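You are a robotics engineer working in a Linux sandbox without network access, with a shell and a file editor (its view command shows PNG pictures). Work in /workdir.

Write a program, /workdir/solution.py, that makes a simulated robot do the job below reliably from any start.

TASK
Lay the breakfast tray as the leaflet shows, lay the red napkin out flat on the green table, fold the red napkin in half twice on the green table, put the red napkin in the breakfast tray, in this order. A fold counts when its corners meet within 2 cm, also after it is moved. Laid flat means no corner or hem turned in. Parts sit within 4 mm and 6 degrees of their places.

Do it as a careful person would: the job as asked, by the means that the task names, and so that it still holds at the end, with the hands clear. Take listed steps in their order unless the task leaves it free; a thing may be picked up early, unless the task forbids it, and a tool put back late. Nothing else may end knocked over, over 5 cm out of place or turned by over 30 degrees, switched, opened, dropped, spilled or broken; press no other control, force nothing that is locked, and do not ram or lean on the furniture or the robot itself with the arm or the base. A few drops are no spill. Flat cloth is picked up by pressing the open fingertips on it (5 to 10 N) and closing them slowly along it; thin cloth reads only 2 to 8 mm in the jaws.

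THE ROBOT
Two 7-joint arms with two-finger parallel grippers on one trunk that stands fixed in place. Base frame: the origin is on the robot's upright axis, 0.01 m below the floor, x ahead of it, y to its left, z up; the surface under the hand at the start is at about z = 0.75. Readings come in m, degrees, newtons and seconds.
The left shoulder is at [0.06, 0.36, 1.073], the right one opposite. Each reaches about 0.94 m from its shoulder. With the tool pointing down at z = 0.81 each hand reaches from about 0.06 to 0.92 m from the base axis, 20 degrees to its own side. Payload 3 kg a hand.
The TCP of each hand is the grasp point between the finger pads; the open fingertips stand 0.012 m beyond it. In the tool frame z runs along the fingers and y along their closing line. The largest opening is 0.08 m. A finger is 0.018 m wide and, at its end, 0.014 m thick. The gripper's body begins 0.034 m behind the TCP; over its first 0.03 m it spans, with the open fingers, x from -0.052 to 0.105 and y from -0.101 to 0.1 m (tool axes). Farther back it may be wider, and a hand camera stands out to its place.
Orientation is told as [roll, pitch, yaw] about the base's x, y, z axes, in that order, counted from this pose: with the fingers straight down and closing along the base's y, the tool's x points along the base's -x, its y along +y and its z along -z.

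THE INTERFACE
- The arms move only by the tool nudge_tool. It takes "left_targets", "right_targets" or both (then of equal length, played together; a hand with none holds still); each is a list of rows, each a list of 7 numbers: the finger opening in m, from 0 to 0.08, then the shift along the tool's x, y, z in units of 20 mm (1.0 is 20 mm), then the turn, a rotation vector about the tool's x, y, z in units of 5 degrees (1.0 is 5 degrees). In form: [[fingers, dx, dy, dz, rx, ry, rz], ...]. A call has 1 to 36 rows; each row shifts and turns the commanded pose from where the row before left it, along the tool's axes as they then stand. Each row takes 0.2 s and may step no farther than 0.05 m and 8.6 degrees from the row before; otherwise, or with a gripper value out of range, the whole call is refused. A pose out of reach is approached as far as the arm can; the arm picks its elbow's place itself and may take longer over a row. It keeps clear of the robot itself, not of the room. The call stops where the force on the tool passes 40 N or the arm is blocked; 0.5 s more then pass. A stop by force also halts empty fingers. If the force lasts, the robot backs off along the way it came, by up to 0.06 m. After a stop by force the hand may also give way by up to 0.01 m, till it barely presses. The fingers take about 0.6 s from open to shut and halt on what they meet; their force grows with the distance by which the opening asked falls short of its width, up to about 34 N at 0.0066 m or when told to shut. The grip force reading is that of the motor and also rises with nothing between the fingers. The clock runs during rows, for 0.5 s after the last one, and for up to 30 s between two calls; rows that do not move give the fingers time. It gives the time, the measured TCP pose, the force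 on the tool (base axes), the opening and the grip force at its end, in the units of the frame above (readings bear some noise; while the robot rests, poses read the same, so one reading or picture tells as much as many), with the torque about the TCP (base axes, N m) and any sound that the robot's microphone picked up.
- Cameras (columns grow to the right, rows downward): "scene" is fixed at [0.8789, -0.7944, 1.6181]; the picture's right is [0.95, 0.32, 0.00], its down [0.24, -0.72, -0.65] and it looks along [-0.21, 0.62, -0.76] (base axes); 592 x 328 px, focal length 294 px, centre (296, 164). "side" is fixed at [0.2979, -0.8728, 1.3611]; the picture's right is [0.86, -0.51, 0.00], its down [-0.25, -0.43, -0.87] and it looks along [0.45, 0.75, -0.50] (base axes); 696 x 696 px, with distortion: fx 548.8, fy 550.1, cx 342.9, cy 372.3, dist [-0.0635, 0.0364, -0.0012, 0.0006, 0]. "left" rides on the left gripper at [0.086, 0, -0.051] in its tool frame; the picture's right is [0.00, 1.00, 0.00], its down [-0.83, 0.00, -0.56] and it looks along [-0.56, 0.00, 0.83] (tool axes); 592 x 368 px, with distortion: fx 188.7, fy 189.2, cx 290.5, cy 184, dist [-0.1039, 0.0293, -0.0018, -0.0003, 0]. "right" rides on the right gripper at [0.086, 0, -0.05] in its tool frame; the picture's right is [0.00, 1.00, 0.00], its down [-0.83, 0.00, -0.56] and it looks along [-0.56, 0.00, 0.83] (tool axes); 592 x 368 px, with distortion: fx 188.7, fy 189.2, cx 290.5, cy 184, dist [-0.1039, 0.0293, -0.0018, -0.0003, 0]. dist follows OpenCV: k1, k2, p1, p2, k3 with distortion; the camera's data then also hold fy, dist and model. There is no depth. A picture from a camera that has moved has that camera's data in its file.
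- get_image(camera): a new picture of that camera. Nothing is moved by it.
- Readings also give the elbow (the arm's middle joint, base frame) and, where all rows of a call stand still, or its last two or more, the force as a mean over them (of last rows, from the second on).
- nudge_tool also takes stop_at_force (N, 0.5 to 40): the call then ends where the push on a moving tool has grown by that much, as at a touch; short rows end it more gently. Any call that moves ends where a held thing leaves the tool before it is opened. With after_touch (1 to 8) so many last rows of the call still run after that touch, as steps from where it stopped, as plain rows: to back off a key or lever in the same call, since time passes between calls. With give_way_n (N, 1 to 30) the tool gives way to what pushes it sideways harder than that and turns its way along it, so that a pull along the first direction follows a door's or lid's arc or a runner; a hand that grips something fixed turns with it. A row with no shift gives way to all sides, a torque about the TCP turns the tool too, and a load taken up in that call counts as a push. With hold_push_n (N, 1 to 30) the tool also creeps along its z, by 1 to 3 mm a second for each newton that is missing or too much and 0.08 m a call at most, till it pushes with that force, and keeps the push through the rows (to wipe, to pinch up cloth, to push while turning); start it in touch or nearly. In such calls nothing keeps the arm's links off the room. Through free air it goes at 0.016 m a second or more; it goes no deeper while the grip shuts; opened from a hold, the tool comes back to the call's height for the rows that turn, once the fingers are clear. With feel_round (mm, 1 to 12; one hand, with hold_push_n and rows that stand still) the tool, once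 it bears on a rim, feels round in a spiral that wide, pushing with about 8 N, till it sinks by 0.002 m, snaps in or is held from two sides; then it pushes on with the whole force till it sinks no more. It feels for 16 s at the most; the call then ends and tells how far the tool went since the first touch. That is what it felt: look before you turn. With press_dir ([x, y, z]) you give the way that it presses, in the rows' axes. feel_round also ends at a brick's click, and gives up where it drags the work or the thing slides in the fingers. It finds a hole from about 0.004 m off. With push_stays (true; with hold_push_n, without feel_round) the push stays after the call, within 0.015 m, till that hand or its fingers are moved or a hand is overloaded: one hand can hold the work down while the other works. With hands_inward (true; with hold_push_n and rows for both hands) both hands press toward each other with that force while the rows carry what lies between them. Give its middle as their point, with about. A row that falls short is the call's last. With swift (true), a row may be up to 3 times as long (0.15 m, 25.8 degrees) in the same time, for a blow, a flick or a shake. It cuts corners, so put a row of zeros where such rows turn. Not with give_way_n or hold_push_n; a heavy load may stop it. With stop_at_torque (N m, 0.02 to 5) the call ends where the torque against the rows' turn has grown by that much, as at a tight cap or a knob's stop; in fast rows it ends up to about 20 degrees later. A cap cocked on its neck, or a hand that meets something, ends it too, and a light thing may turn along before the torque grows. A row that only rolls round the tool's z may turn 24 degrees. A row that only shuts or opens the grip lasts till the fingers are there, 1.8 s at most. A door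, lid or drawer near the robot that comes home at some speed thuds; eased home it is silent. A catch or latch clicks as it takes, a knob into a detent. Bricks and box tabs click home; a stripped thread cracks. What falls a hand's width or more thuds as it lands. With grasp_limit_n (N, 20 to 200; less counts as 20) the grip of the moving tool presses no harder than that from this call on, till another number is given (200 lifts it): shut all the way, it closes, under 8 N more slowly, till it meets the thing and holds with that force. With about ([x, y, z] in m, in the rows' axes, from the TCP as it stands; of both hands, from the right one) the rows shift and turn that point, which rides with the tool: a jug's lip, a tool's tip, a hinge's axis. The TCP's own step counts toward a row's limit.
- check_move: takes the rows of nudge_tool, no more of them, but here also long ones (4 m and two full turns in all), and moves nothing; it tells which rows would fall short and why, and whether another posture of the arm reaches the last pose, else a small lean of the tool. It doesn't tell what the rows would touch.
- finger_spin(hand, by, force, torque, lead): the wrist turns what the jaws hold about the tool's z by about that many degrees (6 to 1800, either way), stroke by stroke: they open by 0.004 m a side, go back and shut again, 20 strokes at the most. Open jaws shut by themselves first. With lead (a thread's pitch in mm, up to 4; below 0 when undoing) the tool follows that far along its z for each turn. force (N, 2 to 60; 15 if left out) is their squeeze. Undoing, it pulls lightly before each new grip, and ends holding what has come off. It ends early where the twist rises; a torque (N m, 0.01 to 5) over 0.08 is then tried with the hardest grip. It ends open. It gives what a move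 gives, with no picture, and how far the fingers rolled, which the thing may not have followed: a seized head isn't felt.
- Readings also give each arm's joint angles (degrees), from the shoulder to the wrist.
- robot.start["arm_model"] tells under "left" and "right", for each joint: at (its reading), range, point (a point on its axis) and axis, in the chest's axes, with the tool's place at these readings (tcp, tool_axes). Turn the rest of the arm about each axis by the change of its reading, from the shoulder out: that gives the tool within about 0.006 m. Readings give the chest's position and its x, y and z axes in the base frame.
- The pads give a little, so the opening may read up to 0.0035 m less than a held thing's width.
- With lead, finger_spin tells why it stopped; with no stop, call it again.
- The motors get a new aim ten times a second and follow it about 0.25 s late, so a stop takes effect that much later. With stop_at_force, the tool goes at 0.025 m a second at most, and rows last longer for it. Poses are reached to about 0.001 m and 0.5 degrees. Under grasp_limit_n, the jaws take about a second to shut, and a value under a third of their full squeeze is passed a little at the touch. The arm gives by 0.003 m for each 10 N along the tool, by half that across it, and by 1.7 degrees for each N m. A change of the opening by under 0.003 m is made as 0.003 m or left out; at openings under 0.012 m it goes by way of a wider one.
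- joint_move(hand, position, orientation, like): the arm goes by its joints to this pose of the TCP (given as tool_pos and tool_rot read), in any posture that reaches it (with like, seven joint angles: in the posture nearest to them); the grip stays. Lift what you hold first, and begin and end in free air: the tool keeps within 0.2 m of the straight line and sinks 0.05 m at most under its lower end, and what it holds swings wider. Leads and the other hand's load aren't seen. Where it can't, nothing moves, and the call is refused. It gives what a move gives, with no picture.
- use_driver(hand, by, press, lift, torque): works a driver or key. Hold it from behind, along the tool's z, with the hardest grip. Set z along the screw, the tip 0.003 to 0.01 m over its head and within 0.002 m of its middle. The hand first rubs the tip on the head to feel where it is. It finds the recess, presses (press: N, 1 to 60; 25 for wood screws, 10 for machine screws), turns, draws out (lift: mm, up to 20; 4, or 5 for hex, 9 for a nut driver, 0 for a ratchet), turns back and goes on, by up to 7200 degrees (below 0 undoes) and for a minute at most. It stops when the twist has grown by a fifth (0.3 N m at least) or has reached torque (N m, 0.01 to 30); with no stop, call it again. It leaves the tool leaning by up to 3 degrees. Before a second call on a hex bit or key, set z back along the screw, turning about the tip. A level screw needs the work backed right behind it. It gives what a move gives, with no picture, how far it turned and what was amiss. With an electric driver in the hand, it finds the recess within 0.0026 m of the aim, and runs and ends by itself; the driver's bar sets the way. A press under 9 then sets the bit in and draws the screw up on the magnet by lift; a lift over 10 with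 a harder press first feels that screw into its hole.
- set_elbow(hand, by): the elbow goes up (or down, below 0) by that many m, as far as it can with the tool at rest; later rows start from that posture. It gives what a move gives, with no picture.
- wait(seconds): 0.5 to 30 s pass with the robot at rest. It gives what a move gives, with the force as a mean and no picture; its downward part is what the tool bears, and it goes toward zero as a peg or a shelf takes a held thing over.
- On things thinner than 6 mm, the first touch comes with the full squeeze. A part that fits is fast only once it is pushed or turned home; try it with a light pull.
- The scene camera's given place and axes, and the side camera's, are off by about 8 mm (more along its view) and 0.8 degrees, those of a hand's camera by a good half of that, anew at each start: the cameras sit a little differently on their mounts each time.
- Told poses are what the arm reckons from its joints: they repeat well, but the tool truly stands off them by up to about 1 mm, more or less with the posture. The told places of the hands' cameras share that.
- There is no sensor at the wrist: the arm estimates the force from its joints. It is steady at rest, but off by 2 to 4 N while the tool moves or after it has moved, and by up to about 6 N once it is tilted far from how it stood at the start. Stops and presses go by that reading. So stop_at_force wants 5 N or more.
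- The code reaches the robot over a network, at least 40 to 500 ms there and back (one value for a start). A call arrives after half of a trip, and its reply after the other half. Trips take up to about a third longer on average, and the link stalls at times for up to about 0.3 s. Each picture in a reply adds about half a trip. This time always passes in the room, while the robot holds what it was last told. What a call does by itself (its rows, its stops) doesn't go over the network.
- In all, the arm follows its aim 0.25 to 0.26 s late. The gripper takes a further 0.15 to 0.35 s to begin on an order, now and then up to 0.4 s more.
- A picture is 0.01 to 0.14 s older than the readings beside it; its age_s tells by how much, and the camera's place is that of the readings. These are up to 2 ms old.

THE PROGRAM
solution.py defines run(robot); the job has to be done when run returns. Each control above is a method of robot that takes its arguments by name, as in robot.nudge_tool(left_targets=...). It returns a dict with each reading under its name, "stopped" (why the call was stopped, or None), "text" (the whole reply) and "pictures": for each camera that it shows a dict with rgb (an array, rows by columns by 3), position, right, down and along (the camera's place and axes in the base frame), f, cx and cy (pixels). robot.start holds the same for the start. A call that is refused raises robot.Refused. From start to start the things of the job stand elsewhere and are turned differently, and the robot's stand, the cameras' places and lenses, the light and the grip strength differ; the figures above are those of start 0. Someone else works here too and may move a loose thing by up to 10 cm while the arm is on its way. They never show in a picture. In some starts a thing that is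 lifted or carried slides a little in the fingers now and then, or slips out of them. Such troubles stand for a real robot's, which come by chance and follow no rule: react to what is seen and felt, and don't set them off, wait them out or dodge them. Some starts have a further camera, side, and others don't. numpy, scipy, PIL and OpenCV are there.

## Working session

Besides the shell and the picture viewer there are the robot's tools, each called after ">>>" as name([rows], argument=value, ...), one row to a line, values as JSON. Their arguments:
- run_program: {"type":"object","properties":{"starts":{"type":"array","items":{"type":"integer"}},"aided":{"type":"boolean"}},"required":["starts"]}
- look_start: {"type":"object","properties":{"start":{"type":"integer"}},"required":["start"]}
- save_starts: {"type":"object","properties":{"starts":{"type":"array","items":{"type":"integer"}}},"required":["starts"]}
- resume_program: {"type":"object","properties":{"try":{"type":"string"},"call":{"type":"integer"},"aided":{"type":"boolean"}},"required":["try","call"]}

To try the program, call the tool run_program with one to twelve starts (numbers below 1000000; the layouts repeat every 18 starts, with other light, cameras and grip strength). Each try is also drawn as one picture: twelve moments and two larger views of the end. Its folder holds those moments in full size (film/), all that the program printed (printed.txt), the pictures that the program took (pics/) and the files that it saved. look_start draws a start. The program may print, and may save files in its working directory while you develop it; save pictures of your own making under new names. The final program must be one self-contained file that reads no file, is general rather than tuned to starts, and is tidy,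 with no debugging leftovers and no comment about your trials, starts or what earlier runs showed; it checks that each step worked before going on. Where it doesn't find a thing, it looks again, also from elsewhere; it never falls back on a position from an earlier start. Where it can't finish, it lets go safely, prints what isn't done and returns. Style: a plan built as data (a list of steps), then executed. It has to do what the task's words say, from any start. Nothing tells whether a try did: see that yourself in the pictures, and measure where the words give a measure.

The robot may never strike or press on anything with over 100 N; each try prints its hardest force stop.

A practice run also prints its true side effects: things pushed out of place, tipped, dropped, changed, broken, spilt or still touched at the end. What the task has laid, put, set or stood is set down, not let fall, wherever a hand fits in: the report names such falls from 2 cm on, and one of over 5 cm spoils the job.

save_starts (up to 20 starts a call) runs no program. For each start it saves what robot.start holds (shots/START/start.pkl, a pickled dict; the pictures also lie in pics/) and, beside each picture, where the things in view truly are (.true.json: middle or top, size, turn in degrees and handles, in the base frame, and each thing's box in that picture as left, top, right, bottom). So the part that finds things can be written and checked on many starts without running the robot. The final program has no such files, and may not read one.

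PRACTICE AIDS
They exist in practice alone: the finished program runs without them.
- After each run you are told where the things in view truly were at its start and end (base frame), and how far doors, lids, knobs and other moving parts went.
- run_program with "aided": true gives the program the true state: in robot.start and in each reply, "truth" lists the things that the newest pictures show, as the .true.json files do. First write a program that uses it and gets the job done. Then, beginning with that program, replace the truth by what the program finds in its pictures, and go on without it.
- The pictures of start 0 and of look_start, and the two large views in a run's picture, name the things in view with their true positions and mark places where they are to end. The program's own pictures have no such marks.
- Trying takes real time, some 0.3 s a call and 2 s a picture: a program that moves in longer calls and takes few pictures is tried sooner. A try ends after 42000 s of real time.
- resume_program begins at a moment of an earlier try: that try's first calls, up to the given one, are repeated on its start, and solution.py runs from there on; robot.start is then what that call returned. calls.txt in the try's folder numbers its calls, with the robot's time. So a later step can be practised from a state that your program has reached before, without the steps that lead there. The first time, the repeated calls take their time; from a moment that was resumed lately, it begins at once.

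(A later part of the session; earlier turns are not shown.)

```bash
cd /workdir && wc -l src/* dev/*.py && cat src/10_base.py src/50_arms.py
```

```text
   130 src/10_base.py
   129 src/20_shapes.py
   179 src/30_view.py
   179 src/40_world.py
   158 src/50_arms.py
   145 src/60_bench.py
   295 src/70_parts.py
   132 src/80_cloth.py
   187 src/85_lift.py
   247 src/90_napkin.py
    57 src/95_plan.py
    60 dev/base0.py
    81 dev/cd.py
    62 dev/debug.py
    24 dev/e1.py
    19 dev/e2.py
    20 dev/e3.py
    19 dev/e4.py
     4 dev/e5.py
     6 dev/e6.py
   101 dev/e7.py
    49 dev/e8.py
    73 dev/fx.py
    12 dev/r1.py
     6 dev/r2.py
    26 dev/r3.py
    36 dev/x.py
    21 dev/x_fold.py
  2457 total
"""Lay the breakfast tray, then spread the napkin, fold it twice and put it in the tray.

The job is the list PLAN at the end of this file. Lengths are in metres and angles in degrees.
A tool pose is [x, y, z, roll, pitch, yaw] as the robot reads it; a frame is a 4 x 4 matrix.
"""
from collections import namedtuple
from contextlib import suppress
from copy import copy
from itertools import islice, product

import cv2
import numpy as np
from scipy import ndimage
from scipy.optimize import least_squares
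from scipy.spatial.distance import cdist
from scipy.spatial.transform import Rotation

HANDS = ("left", "right")
UP = np.array([0.0, 0.0, 1.0])


class Setback(Exception):
    """An attempt did not work out; the step may be tried again."""


class Undone(Setback):
    """The napkin has to be laid out afresh."""


# ---------------------------------------------------------------- geometry

def norm(v):
    return np.linalg.norm(v, axis=-1)


def unit(v):
    return v / np.maximum(norm(v), 1e-12)[..., None]


def heading(angle):
    """The level unit vector that points that many degrees left of the base's x."""
    return np.array([np.cos(np.radians(angle)), np.sin(np.radians(angle)), 0.0])


def bearing(v):
    return np.degrees(np.arctan2(v[1], v[0]))


def wrapped(angle, middle=0.0, period=360.0):
    return (angle - middle + period / 2) % period - period / 2 + middle


def angle_between(a, b):
    return np.degrees(np.arccos(np.clip(np.sum(unit(a) * unit(b), -1), -1, 1)))


def frame(rotation, origin):
    result = np.eye(4)
    result[:3, :3], result[:3, 3] = rotation, origin
    return result


def level_frame(origin, yaw=0.0, tilt=0.0):
    """A frame whose z leans by tilt toward the heading yaw."""
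    return frame(Rotation.from_euler("yz", [tilt, yaw], degrees=True).as_matrix(), origin)


def shifted(start, by):
    """The frame moved by by[:3] and turned about its own origin by the rotation vector by[3:]."""
    turn = cv2.Rodrigues(np.radians(np.asarray(by[3:6], float)))[0]
    return frame(turn @ start[:3, :3], start[:3, 3] + by[:3])


def inverse(f):
    return frame(f[:3, :3].T, -f[:3, :3].T @ f[:3, 3])


def placed(f, points):
    return np.asarray(points, float) @ f[:3, :3].T + f[:3, 3]


def pose(position, yaw=0.0, lean=0.0, roll=0.0):
    """A tool pose. A positive lean tips the hand about its closing line, camera side up."""
    return np.array([*position, roll, lean, yaw], float)


def raised(p, by):
    result = np.array(p, float)
    result[2] += by
    return result


def at_height(p, z):
    return raised(p, z - p[2])


POINTING_DOWN = np.diag([-1.0, 1.0, -1.0])


def tool_frame(p):
    return frame(Rotation.from_euler("xyz", p[3:], degrees=True).as_matrix() @ POINTING_DOWN, p[:3])


def tool_pose(f):
    return np.r_[f[:3, 3], Rotation.from_matrix(f[:3, :3] @ POINTING_DOWN).as_euler("xyz", degrees=True)]


def tipped(p, toward, angle):
    """The tool pose with its fingers swung by this angle from straight down toward a level direction."""
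    return tool_pose(shifted(tool_frame(p), np.r_[0, 0, 0, angle * unit(np.cross(toward, UP))]))


def carried(p, motion):
    """The tool pose after a level motion, given as a frame."""
    return np.r_[placed(motion, p[:3]), p[3:5], p[5] + bearing(motion[:, 0])]


def box(xs, ys, zs, spacing=1.0):
    """A lattice of points that fills the box with these ranges."""
    axes = [np.linspace(a, b, int(abs(b - a) / spacing) + 2) for a, b in (xs, ys, zs)]
    return np.array(list(product(*axes)))


def circle(radius, z, count):
    """Points and counter-clockwise tangents of a level circle round the z axis."""
    a = np.linspace(0, 2 * np.pi, count, endpoint=False)
    return (np.c_[radius * np.cos(a), radius * np.sin(a), np.full(count, z)],
            np.c_[-np.sin(a), np.cos(a), np.zeros(count)])


# ---------------------------------------------------------------- moving the arms

ROW_TIME, MAX_ROWS = 0.2, 36
SIDE = {"left": 1.0, "right": -1.0}
MIDDLE_YAW = {"left": -60.0, "right": 60.0}
WRIST_BEHIND_TCP, WRIST_OFFSET, WRIST_REACH = 0.207, 0.088, (0.235, 0.705)
# A posture is the range in which the elbow stands outward of the line to the hand, and joint angles like it.
ELBOW_UP, ELBOW_OUT = ((-0.03, 0.06), [5, 10, 5, 105, 0, 70]), ((0.08, 0.25), [-55, 35, 85, 105, -35, 80])
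GENTLE, FIRM = 21, 200


def other(hand):
    return HANDS[1 - HANDS.index(hand)]


class Arms:
    """Moves the tools through poses given in the base frame, and takes the hands' pictures."""

    def __init__(self, robot):
        self.robot = robot
        self.state = robot.wait(seconds=0.5)
        self.aim = {hand: self.measured(hand) for hand in HANDS}
        self.gap = {hand: self.opening(hand) for hand in HANDS}
        self.mount = {}
        for hand in HANDS:
            picture = robot.get_image(camera=hand)["pictures"][hand]
            self.mount[hand] = Mount(inverse(tool_frame(self.aim[hand])) @ camera_frame(picture))
        chest = frame(np.array(self.state["chest axes"]).T, self.state["chest position"])
        self.shoulder = {"left": placed(chest, [0.06, 0.36, 0]), "right": placed(chest, [0.06, -0.36, 0])}

    def measured(self, hand):
        return self.unwound(hand, np.r_[self.state[hand + "_tool_pos"], self.state[hand + "_tool_rot"]])

    def opening(self, hand):
        return float(np.clip(self.state[hand + "_finger_gap"], 0, OPEN))

    def is_gripping(self, hand):
        """Whether the fingers, told to shut, stay apart on something solid."""
        self.rest(1.5)
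        return self.gap[hand] == 0 and self.opening(hand) > 0.015

    def force(self, hand):
        return np.array(self.state[hand + "_force"], float)

    @staticmethod
    def unwound(hand, p):
        """The pose with its yaw counted the way round that this wrist can turn."""
        return np.r_[p[:5], wrapped(p[5], MIDDLE_YAW[hand])]

    def ease(self, hand, p):
        """About how far the pose lies within the arm's range; below zero it is out of reach."""
        tool = tool_frame(p)
        pointing = tool[:3, 2]
        flange = tool[:3, 3] - WRIST_BEHIND_TCP * pointing - self.shoulder[hand]
        outward = unit(flange - (flange @ pointing) * pointing)
        stretch = norm(flange - WRIST_OFFSET * outward)
        twist = np.degrees(np.arctan2(tool[:3, 1] @ outward, -tool[:3, 0] @ outward))
        twist = abs(wrapped(twist + 45 * np.sign(MIDDLE_YAW[hand])))
        forearm = np.degrees(np.arccos(np.clip((stretch ** 2 + 0.0476) / (0.786 * stretch), -1, 1)))
        bend = angle_between(flange - WRIST_OFFSET * outward, pointing) - forearm - 12
        return min(stretch - WRIST_REACH[0], WRIST_REACH[1] - stretch, (145 - twist) / 500, (bend + 22) / 500)

    def gap_between(self, poses):
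        """About how far the hands, the wrists and the forearms stay apart in these poses."""
        limbs = []
        for hand, p in poses.items():
            flange = placed(tool_frame(p), [0, 0, -WRIST_BEHIND_TCP])
            arm = level_frame(at_height(flange, 0), bearing(flange - self.shoulder[hand]))
            limbs.append(placed(arm, np.vstack([[0, 0, 0], box((-0.36, -WRIST_OFFSET), (-0.07, 0), (0, 0), 0.05)])))
        hands = [placed(tool_frame(p), HAND_BODY) for p in poses.values()]
        return min(cdist(*hands).min(), cdist(*limbs).min() - 0.11)

    def set_elbows(self, posture):
        """Undo the drift of the elbows, so that the forearms keep apart; the tools end where they are."""
        (least, most), joints = posture
        for hand, p in self.aim.items():
            outward = SIDE[hand] * heading(bearing(p[:3] - self.shoulder[hand]) + 90)
            if not least < (self.state[hand + "_elbow"] - self.shoulder[hand]) @ outward < most:
                with suppress(self.robot.Refused):
                    self.state = self.robot.joint_move(hand=hand, position=p[:3].tolist(), orientation=p[3:].tolist(),
                                                       like=joints + [self.state[hand + "_joint angles"][6]])
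                    self.aim[hand] = self.measured(hand)

    def steps(self, paths, speed):
        """For each hand, its aim and then one pose a row along its path; the hands keep time."""
        stops = {hand: [self.aim[hand]] + [self.unwound(hand, p) for p in path] for hand, path in paths.items()}
        legs = np.array([np.diff(way, axis=0) for way in stops.values()])
        rows = np.maximum(norm(legs[..., :3]) / (speed * ROW_TIME), abs(legs[..., 3:]).sum(-1) / 8.4)
        counts = np.maximum(np.ceil(rows.max(axis=0) - 1e-6), 1).astype(int)
        return {hand: np.vstack([way[0]] + [np.linspace(a, b, n + 1)[1:] for a, b, n in zip(way, way[1:], counts)])
                for hand, way in stops.items()}

    def rows(self, hand, poses):
        frames = [tool_frame(p) for p in poses]
        changes = [inverse(a) @ b for a, b in zip(frames, frames[1:])]
        return [np.r_[self.gap[hand], change[:3, 3] / 0.02,
                      Rotation.from_matrix(change[:3, :3]).as_rotvec(degrees=True) / 5].tolist()
                for change in changes]

    def can_follow(self, paths):
        targets = {}
        for hand, poses in self.steps(paths, 0.24).items():
            some = np.unique(np.linspace(0, len(poses) - 1, MAX_ROWS).round().astype(int))
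            targets[hand + "_targets"] = self.rows(hand, poses[some])
        return "would fall short" not in self.robot.check_move(**targets)["text"]

    def follow(self, paths, speed, **options):
        """Play the paths; gives why the robot stopped on the way, or None."""
        steps = self.steps(paths, speed)
        for first in range(0, len(next(iter(steps.values()))) - 1, MAX_ROWS):
            chunk = {hand: poses[first:first + MAX_ROWS + 1] for hand, poses in steps.items()}
            self.state = self.robot.nudge_tool(
                **{hand + "_targets": self.rows(hand, poses) for hand, poses in chunk.items()}, **options)
            arrived = [self.take_aim(hand, poses) for hand, poses in chunk.items()]
            if self.state["stopped"] or (not all(arrived) and "out of reach" in self.state["text"]):
                return self.state["stopped"] or "the arm fell short"
        return None

    def take_aim(self, hand, poses):
        """Keep track of the commanded pose after a call; tells whether the tool got to the last pose."""
        now = self.measured(hand)
        miss = now - poses[-1]
        close = norm(miss[:3]) < 0.003 and norm(miss[3:]) < 1.5 and not self.state["stopped"]
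        self.aim[hand] = poses[-1] + (0.15 if close else 1.0) * miss
        return norm(miss[:3]) < 0.012 and norm(miss[3:]) < 5

    def move(self, paths, speed=0.24, **options):
        stopped = self.follow(paths, speed, **options)
        if stopped:
            raise Setback(stopped)

    def go(self, hand, *poses, speed=0.24):
        self.move({hand: poses}, speed)

    def touch(self, hand, goal, force=6, speed=0.012):
        """Move toward the goal till the tool meets something; tells whether it did."""
        return self.follow({hand: [goal]}, speed, stop_at_force=force) is not None

    def jaws(self, gaps, rows=1, pause=0, slides=None, **options):
        """After a pause of rows, bring the fingers of these hands to these openings over so many rows,
        while the hands slide that far along their closing lines."""
        targets = {}
        for hand, gap in gaps.items():
            table = np.zeros((pause + rows, 7))
            table[:, 0] = np.r_[[self.gap[hand]] * pause, np.linspace(self.opening(hand), gap, rows + 1)[1:]]
            table[pause:, 2] = slides[hand] / rows / 0.02 if slides else 0
            targets[hand + "_targets"] = table.tolist()
        self.state = self.robot.nudge_tool(**targets, **options)
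        self.gap.update(gaps)
        self.aim.update({hand: self.measured(hand) for hand in slides or ()})

    def rest(self, seconds):
        self.state = self.robot.wait(seconds=seconds)

    def look(self, hand):
        return View(self.robot.get_image(camera=hand)["pictures"][hand], self.mount[hand], self.opening(hand))
```

```bash
cd /workdir && cat src/85_lift.py src/95_plan.py
```

```text
# ---------------------------------------------------------------- holding the napkin

ARM_RANGE = (0.3, 0.82)
ARMS_APART = 0.025
CLOTH_READS = 0.001
SPLAY = 0.02
PINCH_PUSH, RESTING_PUSH = 9, 5

# A pinch's pose is that of the open fingers on the cloth. As they shut, the one on the tool's
# +y or -y side may keep its place: then still is 1 or -1, else 0.
Pinch = namedtuple("Pinch", "pose gap still")
# How cloth is laid down: how long and wide it lies, how far the hands go while it sinks and how high they end.
Drape = namedtuple("Drape", "length width run height")


def find_lane(bench, stance, drape, facings):
    """The place to end a lay in with the most room for the cloth and for hands that stand like this.

    Also gives how tight it is there: above 1, something hardly fits.
    """
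    chart = bench.chart
    bench.note_heights()
    things, tall_things = (-chart.depth_in(bench.heights[0] > height) for height in (0.003, 0.03))
    ends = chart.points[::3, ::3].reshape(-1, 1, 3)
    options = []
    for facing in facings:
        lane, forward = level_frame([0, 0, 0], facing), level_frame([0, 0, 0], wrapped(facing, 0, 180))
        across = (-drape.width / 2, drape.width / 2)
        lying, swept = (ends + placed(lane, box((0.015 - length, 0.015), across, (0, 0), 0.03)[::2])
                        for length in (drape.length, drape.run + 0.03))
        margins = [(bench.table_half - 0.025 - abs(placed(inverse(bench.table), lying)[..., :2])).min(axis=1),
                   chart.read(things, lying, 1) - 0.01, chart.read(tall_things, swept, 1) + 0.02]
        for hand, p in stance.items():
            tool = forward @ tool_frame(p)
            for back, leeway in ((0, 0), (drape.length - 0.03, 0), (drape.run, 0.06)):
                moved = ends - back * heading(facing)
                stretch = norm((moved + tool[:3, 3] - bench.arms.shoulder[hand])[..., :2])
                margins += [stretch + leeway - ARM_RANGE[0], ARM_RANGE[1] + leeway - stretch,
                            chart.read(tall_things, moved + placed(tool, HAND_BODY[::7]), 1) + 0.02 + leeway]
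        tightness = sum(np.exp(-margin.min(axis=1) / 0.015) for margin in margins)
        tightness += 12 * (ends[:, 0, 1] - drape.length / 2 * lane[1, 0]) ** 2
        options.append((np.r_[ends[tightness.argmin(), 0, :2], drape.height, facing], tightness.min()))
    return min(options, key=lambda option: option[1])


def behind(place, back, height):
    return np.r_[place[:2] - back * heading(place[3])[:2], height, place[3]]


class Lift:
    """Pinches that are led as one. A place tells where their middle is: [x, y, height, heading]."""

    def __init__(self, bench, pinches, facing):
        self.bench, self.arms, self.pinches = bench, bench.arms, pinches
        self.take_offsets({hand: p + np.r_[still * gap / 2 * heading(p[5] + 90), 0, 0, 0]
                           for hand, (p, gap, still) in pinches.items()}, facing)

    def take_offsets(self, poses, facing):
        middle = np.mean([p[:3] for p in poses.values()], axis=0)
        self.place = np.r_[middle - UP * self.bench.top, facing]
        self.offsets = {hand: carried(p, inverse(level_frame(middle, facing))) for hand, p in poses.items()}

    def stance(self):
        """The hands' poses about their middle when they stand side by side."""
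        about_turn = level_frame([0, 0, 0], self.place[3] - wrapped(self.place[3], 0, 180))
        return {hand: carried(p, about_turn) for hand, p in self.offsets.items()}

    def poses(self, place):
        motion = level_frame(place[:3] + UP * self.bench.top, place[3])
        poses = {hand: carried(p, motion) for hand, p in self.offsets.items()}
        return {hand: self.bench.reaching(hand, p[:3], p[5]) for hand, p in poses.items()}

    def paths(self, *places):
        stops = [self.place, *places]
        passed = [self.poses(place) for a, b in zip(stops, stops[1:])
                  for place in np.linspace(a, b, int(max(norm((b - a)[:3]) / 0.1, abs(b - a)[3] / 12)) + 2)[1:]]
        return {hand: [poses[hand] for poses in passed] for hand in self.offsets}

    def lead(self, *places, speed=0.12, **options):
        self.arms.move(self.paths(*places), speed, **options)
        self.place = places[-1]

    def is_possible(self, *places):
        """Whether the arms can get to the pinches and on through these places, clear of each other."""
        paths = self.paths(*places)
        if any(self.arms.gap_between(dict(zip(paths, poses))) < ARMS_APART for poses in zip(*paths.values())):
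            return False
        return self.arms.can_follow({hand: [raised(pinch.pose, 0.1), pinch.pose] + paths[hand]
                                     for hand, pinch in self.pinches.items()})

    def look_closely(self, sheet):
        """The napkin's outline, measured better from not far above the pinches."""
        self.bench.travel({hand: raised(pinch.pose, 0.15) for hand, pinch in self.pinches.items()})
        return Sheet(self.bench, sheet.views + [self.arms.look(hand) for hand in self.pinches])

    def touch_down(self):
        self.arms.follow({hand: [at_height(self.arms.aim[hand], self.bench.top + FINGERTIP + 0.005)]
                          for hand in self.pinches}, 0.025, stop_at_force=7)

    def get_ready(self, posture):
        """High above the table, turn the hands as the pinches need them and park an idle one."""
        bench, arms = self.bench, self.arms
        arms.move({hand: [bench.reaching(hand, arms.aim[hand][:3], self.pinches[hand].pose[5])
                          if hand in self.pinches else bench.parked(hand)] for hand in HANDS})
        arms.set_elbows(posture)

    def approach(self):
        """Set the open fingertips on the cloth."""
        self.arms.gap.update({hand: pinch.gap for hand, pinch in self.pinches.items()})
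        self.bench.travel({hand: raised(pinch.pose, 0.04) for hand, pinch in self.pinches.items()})
        self.touch_down()

    def take(self, push=PINCH_PUSH, squeeze=FIRM):
        """Press the open fingertips on the cloth, close them slowly along it and make sure that they hold it."""
        arms = self.arms
        self.approach()
        arms.jaws(dict.fromkeys(self.pinches, 0.0), 12, 7,
                  {hand: still * gap / 2 for hand, (_, gap, still) in self.pinches.items()},
                  hold_push_n=push, grasp_limit_n=squeeze)
        arms.follow({hand: [raised(arms.aim[hand], 0.008)] for hand in self.pinches}, 0.02)
        missed = [pinch.pose for hand, pinch in self.pinches.items() if arms.opening(hand) < CLOTH_READS]
        if missed:
            self.bench.last_pinches += missed
            self.unpinch()
            self.withdraw()
            raise Setback("the fingers did not catch the napkin")

    def check(self):
        if min(self.arms.opening(hand) for hand in self.pinches) < CLOTH_READS:
            raise Setback("the napkin slipped from the fingers")

    def shake(self, stroke):
        arms = self.arms
        arms.move({hand: [arms.aim[hand] + np.r_[stroke, 0, 0, 0], arms.aim[hand]] * 2 for hand in self.pinches},
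                  0.74, swift=True)
        arms.rest(0.7)
        arms.aim.update({hand: arms.measured(hand) for hand in self.pinches})

    def set_apart(self, distance):
        for p in self.offsets.values():
            p[:2] = 0, np.sign(p[1]) * distance / 2

    def stretch(self):
        """Move the hands apart till the cloth between them is taut, then ease it a little; gives their distance."""
        self.set_apart(0.48)
        self.arms.follow(self.paths(self.place), 0.008, stop_at_force=5)
        distance = norm((self.arms.measured("left") - self.arms.measured("right"))[:3]) - 0.01
        self.set_apart(distance)
        self.lead(self.place)
        return distance

    def lay(self, lane, drape, speed):
        """Let the hanging hem graze the table, then sink while going ahead, so that the cloth trails out flat."""
        self.bench.napkin = at_height(behind(lane, drape.length / 2, 0)[:3], self.bench.top)
        self.lead(behind(lane, drape.run, drape.length + 0.025), speed=0.2)
        self.arms.rest(1.5)
        self.lead(behind(lane, drape.length + 0.02, drape.length - 0.01), behind(lane, 0.02, drape.height + 0.005),
                  lane, speed=speed)

    def unpinch(self):
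        """Open the fingers while they press, which smooths their pleat out."""
        self.touch_down()
        self.arms.jaws({hand: pinch.gap for hand, pinch in self.pinches.items()}, 10, 5,
                       {hand: -still * gap / 2 for hand, (_, gap, still) in self.pinches.items()},
                       hold_push_n=RESTING_PUSH)

    def let_go_of_hem(self, distance):
        """Land moving back and inward, which splays the drooping corners; then open, and draw the slack out."""
        spare = self.arms.gap_between(self.poses(self.place)) - 0.015
        self.set_apart(distance - np.clip(spare, 0, 2 * SPLAY))
        self.lead(behind(self.place, SPLAY, FINGERTIP + 0.01), speed=0.05)
        self.unpinch()
        lane = level_frame([0, 0, 0], self.place[3])
        pulls = {hand: placed(lane, [2 * SPLAY, np.sign(p[1]) * SPLAY, 0]) for hand, p in self.offsets.items()}
        self.arms.follow({hand: [self.arms.aim[hand] + np.r_[pull, 0, 0, 0]] for hand, pull in pulls.items()}, 0.03,
                         hold_push_n=RESTING_PUSH)

    def push_over(self):
        """Open the fingers and lay the ridge that stood between them over to the front."""
        self.arms.jaws(dict.fromkeys(self.pinches, 0.03), 3)
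        self.lead(behind(self.place, -0.04, 0.03), speed=0.06)
        self.withdraw()

    def withdraw(self):
        self.arms.move({hand: [raised(self.arms.aim[hand], 0.06)] for hand in self.pinches}, 0.08)


# ---------------------------------------------------------------- the plan

Step = namedtuple("Step", "name action arguments attempts")

PLAN = [
    Step("find the table and the tray", Bench.get_bearings, (), 3),
    Step("stand the juice glass in the tray", lay_part, (GLASS, 0), 10),
    Step("stand the egg cup in the tray", lay_part, (CUP, 1), 10),
    Step("stand the honey jar in the tray", lay_part, (JAR, 2), 10),
    Step("stand the salt shaker in the tray", lay_part, (SHAKER, 3), 10),
    Step("set the egg in its cup", lay_part, (EGG, CUP), 10),
    Step("chart the cleared table", Bench.survey, (STANDPOINTS[0],), 3),
    Step("lay the napkin out flat", spread_napkin, (), 30),
    Step("fold the napkin in half", fold_napkin, (FIRST_FOLD,), 20),
    Step("fold the napkin in half again", fold_napkin, (SECOND_FOLD,), 12),
    Step("put the napkin in the tray", put_napkin_in_tray, (), 8),
]


def free_hands(bench):
    """Set down whatever the hands still hold, open them and raise them clear."""
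    arms = bench.arms
    if bench.table is None:
        return
    arms.rest(1.0)
    holding = [hand for hand in HANDS if arms.gap[hand] == 0 and arms.opening(hand) > 0.001]
    if holding and bench.napkin is not None:
        middle = np.mean([arms.aim[hand][:3] for hand in holding], axis=0)
        if middle[2] > bench.top + OVER_THINGS:
            arms.follow({hand: [arms.aim[hand] + np.r_[(bench.napkin - middle)[:2], 0, 0, 0, 0]] for hand in holding}, 0.1)
    if holding:
        arms.follow({hand: [at_height(arms.aim[hand], min(arms.aim[hand][2], bench.top + 0.04))] for hand in holding},
                    0.025, stop_at_force=8)
    shut = [hand for hand in HANDS if arms.gap[hand] == 0]
    if shut:
        arms.jaws({hand: min(arms.opening(hand) + 0.025, OPEN) for hand in shut}, 3)
    arms.follow({hand: [at_height(arms.aim[hand], max(arms.aim[hand][2], bench.top + OVER_THINGS))] for hand in HANDS}, 0.1)


def run(robot):
    bench = Bench(robot)
    attempts, current = [0] * len(PLAN), 0
    while current < len(PLAN) and attempts[current] < PLAN[current].attempts:
        step = PLAN[current]
        attempts[current] += 1
        try:
            step.action(bench, *step.arguments)
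            current += 1
        except (Setback, robot.Refused) as trouble:
            print(f"{step.name}: {trouble}")
            free_hands(bench)
            if isinstance(trouble, Undone):
                current = [step.action for step in PLAN].index(spread_napkin)
    if bench.table is not None:
        bench.arms.follow({hand: bench.route(hand, bench.parked(hand), OVER_THINGS) for hand in HANDS}, 0.24)
    for step in PLAN[current:]:
        print("not done:", step.name)
```

```bash
cd /workdir && cat src/90_napkin.py
```

```text
# ---------------------------------------------------------------- spreading the napkin

# A grip is a way to take a corner: how wide the fingers open, and what it costs to close them
# at this or that angle to the corner's side.
Grip = namedtuple("Grip", "gap costs")
NEAT_GRIP = Grip(0.042, {0: 0.0, 90: 0.06, 180: 0.0, 270: 0.06})
ROUGH_GRIP = Grip(0.06, {askew: 0.05 + abs(wrapped(askew, 0, 180)) / 2000 for askew in range(0, 360, 15)})
BY_A_HEM, BY_A_CORNER = Drape(0.36, 0.37, 0.39, 0.05), Drape(0.46, 0.2, 0.47, 0.03)


def is_flat(bench, sheet):
    return is_rectangle(sheet.quadrangle(bearing(bench.table[:, 0])), NAPKIN, NAPKIN, 0.011)


def hem_likeness(first, second):
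    """How much two corners of the outline look like the ends of one hem, from 0 to 1."""
    ends = [a.squareness * (1 + 2 * np.exp(-(angle_between(a.sides, b.point - a.point).min() / 18) ** 2))
            for a, b in ((first, second), (second, first))]
    return (sum(ends) + 4 * np.exp(-((norm(first.point - second.point) - NAPKIN) / 0.13) ** 2)) / 10


def has_room(bench, hand, pinch):
    """Whether the hand gets to this pinch on the table or in the tray's bed, clear of other things."""
    tips = placed(tool_frame(pinch.pose), finger_points(pinch.gap))
    over_table = abs(placed(inverse(bench.table), pinch.pose[:3])[:2]) < bench.table_half
    return (bench.room(hand, pinch.pose) > 0 and over_table.all() and bench.clearance(tips) > -TRAY_FLOOR - 0.004
            and norm(pinch.pose[:2] - bench.arms.shoulder[hand][:2]) > ARM_RANGE[0] + 0.015)


def corner_pinches(bench, sheet, hand, corner, toward, turn):
    """The pinches of a corner after which the hand can turn that much, each with its cost, the best first."""
    side = min(corner.sides, key=lambda direction: angle_between(direction, toward))
    options = []
    for grip in (NEAT_GRIP, ROUGH_GRIP) if corner.squareness > SQUARE_ENOUGH / 2 else (ROUGH_GRIP,):
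        for askew, cost in grip.costs.items():
            yaw = wrapped(bearing(side) + 90 + askew, MIDDLE_YAW[hand])
            site = sheet.pinch_site(corner.point, yaw, grip.gap)
            if site is None or abs(yaw + turn - MIDDLE_YAW[hand]) > 115:
                continue
            still = np.sign((site - corner.point) @ heading(yaw + 90))
            pinch = Pinch(bench.reaching(hand, at_height(site, bench.top + FINGERTIP), yaw), grip.gap, still)
            repeats = sum(norm(p[:2] - site[:2]) < 0.04 and abs(wrapped(p[5] - yaw, 0, 180)) < 25
                          for p in bench.last_pinches)
            if has_room(bench, hand, pinch):
                options.append((cost + norm(site - corner.point) + abs(yaw + turn) / 20000 + 0.025 * repeats, pinch))
    return sorted(options, key=lambda option: option[0])


def lifts_by_two_corners(bench, sheet):
    """Lifts by two corners of the outline that lie about side by side, the most promising first, with their lanes."""
    def promise(pair):
        repeats = sum(norm(p[:2] - corner.point[:2]) < 0.08 for p, corner in product(bench.last_pinches, pair))
        return hem_likeness(*pair) - 0.06 * repeats

    yaw = bearing(bench.table[:, 0])
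    pairs = [(a, b) for a, b in product(sheet.corners, repeat=2)
             if norm(a.point - b.point) > 0.2 and abs(bearing(a.point - b.point) - 90) < 60]
    stance = {hand: pose([0, 0.13 * SIDE[hand], 0]) for hand in HANDS}
    lanes = {way: find_lane(bench, stance, BY_A_HEM, [yaw + way])[0] for way in (0, 180)}
    for left, right in sorted(pairs, key=promise, reverse=True)[:8]:
        ahead = bearing(left.point - right.point) - 90
        lane = lanes[180 if (sheet.middle - left.point) @ heading(ahead) > -0.02 else 0]
        options = product(corner_pinches(bench, sheet, "left", left, right.point - left.point, yaw - ahead)[:12],
                          corner_pinches(bench, sheet, "right", right, left.point - right.point, yaw - ahead)[:12])
        lifts = (Lift(bench, {"left": a, "right": b}, lane[3] + ahead - yaw)
                 for (_, a), (_, b) in sorted(options, key=lambda pair: pair[0][0] + pair[1][0]))
        for lift in islice((lift for lift in lifts if bench.arms.gap_between(lift.poses(lift.place)) > 0.035), 2):
            if lift.is_possible(behind(lift.place, 0, 0.3), behind(lane, 0.17, 0.42), behind(lane, 0.39, 0.38), lane):
                yield lift, lane


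def hang_by_two_corners(bench, lift, lane):
    """Lift the napkin, shake it out and lay it down again."""
    lift.get_ready(ELBOW_UP)
    lift.take()
    lift.lead(behind(lift.place, 0, 0.3), behind(lane, 0.17, 0.42), speed=0.2)
    lift.shake(-0.08 * UP)
    lift.check()
    distance = lift.stretch()
    lift.shake(-0.09 * bench.table[:3, 0])
    drape = BY_A_HEM._replace(width=max(distance + 0.08, BY_A_HEM.width))
    lane, _ = find_lane(bench, lift.stance(), drape, [lane[3]])
    lift.lay(behind(lane, SPLAY, drape.height), drape._replace(run=drape.run - SPLAY), 0.15)
    lift.let_go_of_hem(distance)
    lift.withdraw()
    bench.last_pinches = [bench.arms.aim[hand] for hand in HANDS]


def hang_by_one_corner(bench, sheet):
    """Lift the napkin by one point and lay it across the table at full length: its far tip is then a corner."""
    options = []
    for hand in HANDS:
        stance = {hand: pose([0, 0, 0], MIDDLE_YAW[hand])}
        lane, tightness = find_lane(bench, stance, BY_A_CORNER, (-125, -105, -85, -60, 60, 85, 105, 125))
        options += [(cost - 0.02 * corner.squareness + 0.05 * tightness, hand, pinch, lane) for corner in sheet.corners
                    for cost, pinch in corner_pinches(bench, sheet, hand, corner, sheet.middle - corner.point, 0)]
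    if not options:
        raise Setback("no hand can take the napkin where it lies")
    _, hand, pinch, lane = min(options, key=lambda option: option[0])
    lift = Lift(bench, {hand: pinch}, lane[3] + pinch.pose[5] - MIDDLE_YAW[hand])
    lift.get_ready(ELBOW_UP)
    lift.take()
    lift.lead(behind(lift.place, 0, 0.3), behind(lane, 0.25, 0.53), speed=0.2)
    lift.shake(-0.1 * UP)
    lift.check()
    lift.lay(lane, BY_A_CORNER, 0.17)
    lift.unpinch()
    lift.withdraw()
    bench.last_pinches = []


def shake_out(bench, sheet):
    found = next(lifts_by_two_corners(bench, sheet), None)
    if found:
        hang_by_two_corners(bench, *found)
    else:
        hang_by_one_corner(bench, sheet)


def spread_napkin(bench):
    """Hang the napkin from its corners and lay it down again till it lies flat where it can be folded."""
    for _ in range(8):
        sheet = look_at_napkin(bench)
        if is_flat(bench, sheet) and lift_to_fold(bench, sheet, FIRST_FOLD):
            return
        shake_out(bench, sheet)
    raise Setback("the napkin does not lie flat")


# ---------------------------------------------------------------- folding the napkin

# A fold halves the napkin's length. The first one is laid askew, so that the hands can stand
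# one behind the other for the second without the arms meeting.
Fold = namedtuple("Fold", "width gap push squeeze drape facings")
FIRST_FOLD = Fold(NAPKIN, 0.05, PINCH_PUSH, FIRM, Drape(0.185, 0.37, 0.25, 0.028), (-45, 135))
SECOND_FOLD = Fold(NAPKIN / 2, 0.06, PINCH_PUSH, GENTLE, Drape(0.185, 0.26, 0.31, 0.028), (0, 180))
HEM_INSET, CREASE_INSET = 0.018, 0.011


def lift_to_fold(bench, sheet, fold):
    """The lift by both ends of the line that the fold is to lie on, with its lane; None if it can't be done."""
    yaw, doubled = bearing(bench.table[:, 0]), fold.width < NAPKIN
    quadrangle = sheet.quadrangle(wrapped(bench.creases[0] + 90, yaw, 180) if doubled else yaw)
    if not is_rectangle(quadrangle, NAPKIN, fold.width, 0.02):
        return None
    ends = dict(zip(HANDS, quadrangle.corners.reshape(2, 2, 3).mean(axis=1)))
    pinches = {}
    for hand in HANDS:
        inward = unit(ends[other(hand)] - ends[hand])
        inset = CREASE_INSET if doubled and inward @ heading(bench.creases[0]) < 0 else HEM_INSET
        inset += np.median((sheet.edge[norm(sheet.edge - ends[hand]) < 0.05] - ends[hand]) @ inward)
        site = at_height(ends[hand] + inset * inward, bench.top + FINGERTIP)
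        pinches[hand] = Pinch(pose(site, bearing(inward)), fold.gap, 0)
    ahead = bearing(ends["left"] - ends["right"]) - 90
    lane, _ = find_lane(bench, Lift(bench, pinches, ahead).stance(), fold.drape, yaw + np.array(fold.facings))
    lift = Lift(bench, pinches, ahead + lane[3] - wrapped(lane[3], yaw, 180))
    possible = (all(has_room(bench, hand, pinch) for hand, pinch in pinches.items())
                and lift.is_possible(behind(lift.place, 0, 0.21), behind(lane, fold.drape.run, 0.21), lane))
    return (lift, lane) if possible else None


def check_halves(bench, lift):
    pass


def fold_napkin(bench, fold):
    """Raise the napkin by its middle line, so that the halves come together, and lay it down doubled."""
    sheet = look_at_napkin(bench)
    found = lift_to_fold(bench, sheet, fold)
    if found:
        found[0].get_ready(ELBOW_OUT)
        found = lift_to_fold(bench, found[0].look_closely(sheet), fold)
    if not found:
        raise Undone("the napkin does not lie ready for this fold")
    lift, lane = found
    lift.take(fold.push, fold.squeeze)
    check_halves(bench, lift)
    bench.creases, bench.last_pinches = lane[3] + np.r_[0, bench.creases[0] - lift.place[3]], []
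    lift.lead(behind(lift.place, 0, 0.21))
    lift.lay(lane, fold.drape, 0.08)
    lift.check()
    lift.push_over()
    if not is_rectangle(look_at_napkin(bench).quadrangle(lane[3]), NAPKIN / 2, fold.width, 0.02):
        raise Undone("the fold is askew")


# ---------------------------------------------------------------- putting the napkin in the tray

PACKET_REACH = 0.13
TIP_GAP = 0.055


def packet_frame(bench, sheet):
    """The twice folded napkin's frame: under its middle, x toward the tip in which the creases meet."""
    quadrangle = sheet.quadrangle(bench.creases[0])
    if not is_rectangle(quadrangle, NAPKIN / 2, NAPKIN / 2, 0.03):
        raise Undone("the napkin is no longer neatly folded")
    middle = at_height(quadrangle.corners.mean(axis=0), bench.top)
    tip = max(quadrangle.corners, key=lambda corner: corner @ sum(map(heading, bench.creases)))
    return level_frame(middle, bearing(tip - middle))


def look_at_packet(bench, middle):
    """Look straight down on the folded napkin with the right hand's camera."""
    yaw = bearing(bench.tray[:, 0]) + 45
    bench.arms.gap["right"], bench.napkin = OPEN, middle
    bench.travel({"right": pose(at_height(middle, bench.top + 0.2) + 0.02 * heading(yaw), yaw)})
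    return Sheet(bench, [bench.arms.look("right")])


def slide_packet(bench, packet, goal):
    """Press on the middle of the folded napkin, which holds its layers together, and slide it to the goal."""
    arms, turn = bench.arms, bearing((goal @ inverse(packet))[:, 0])
    slide = Lift(bench, {"right": Pinch(pose(packet[:3, 3] + UP * FINGERTIP, 60 - turn / 2), OPEN, 0)}, 0)
    bench.travel({"left": bench.parked("left")})
    slide.approach()
    arms.jaws({"right": OPEN}, 6, slides={"right": 0}, hold_push_n=RESTING_PUSH)
    bench.creases += turn
    arms.move({"right": [carried(arms.aim["right"], goal @ inverse(packet))]}, 0.04, hold_push_n=RESTING_PUSH)
    slide.withdraw()


def draw_over_rim(bench, sheet, entered):
    """Pinch the folded napkin's tip, where all layers hang together, and draw it low into the tray."""
    way = bearing(entered[:, 0])
    tip = sheet.edge[(sheet.edge @ heading(way)).argmax()]
    site = at_height(tip - (TIP_GAP / 2 - 0.002) * heading(way), bench.top + FINGERTIP)
    lift = Lift(bench, {"right": Pinch(pose(site, way + 90), TIP_GAP, 1)}, way)
    lift.take(RESTING_PUSH, GENTLE)
    end = np.r_[placed(entered, [PACKET_REACH - TIP_GAP, 0, 0])[:2], TRAY_FLOOR + 0.03, way]
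    lift.lead(behind(lift.place, 0, 0.04), behind(end, 0.1, 0.04), end, speed=0.05)
    lift.check()
    lift.push_over()


def put_napkin_in_tray(bench):
    """Slide the folded napkin up to the tray, draw it in tip first and turn it square, so that no layer hangs free."""
    bed = bench.tray @ level_frame([TRAY_BED[0], 0, 0], -90)
    waiting, entered = (bed @ level_frame([x, -0.01, 0]) for x in (-TRAY_HALF[1] - 0.04 - PACKET_REACH, -0.01))
    slide_packet(bench, packet_frame(bench, look_at_napkin(bench)), waiting)
    draw_over_rim(bench, look_at_packet(bench, waiting[:3, 3]), entered)
    slide_packet(bench, packet_frame(bench, look_at_packet(bench, bed[:3, 3])), bed @ level_frame([0, 0, 0], 45))
    sheet = look_at_packet(bench, bed[:3, 3])
    if abs(placed(inverse(bed), sheet.edge)[:, :2]).max() > TRAY_BED_HALF + 0.005:
        raise Undone("the napkin does not lie within the tray")
```

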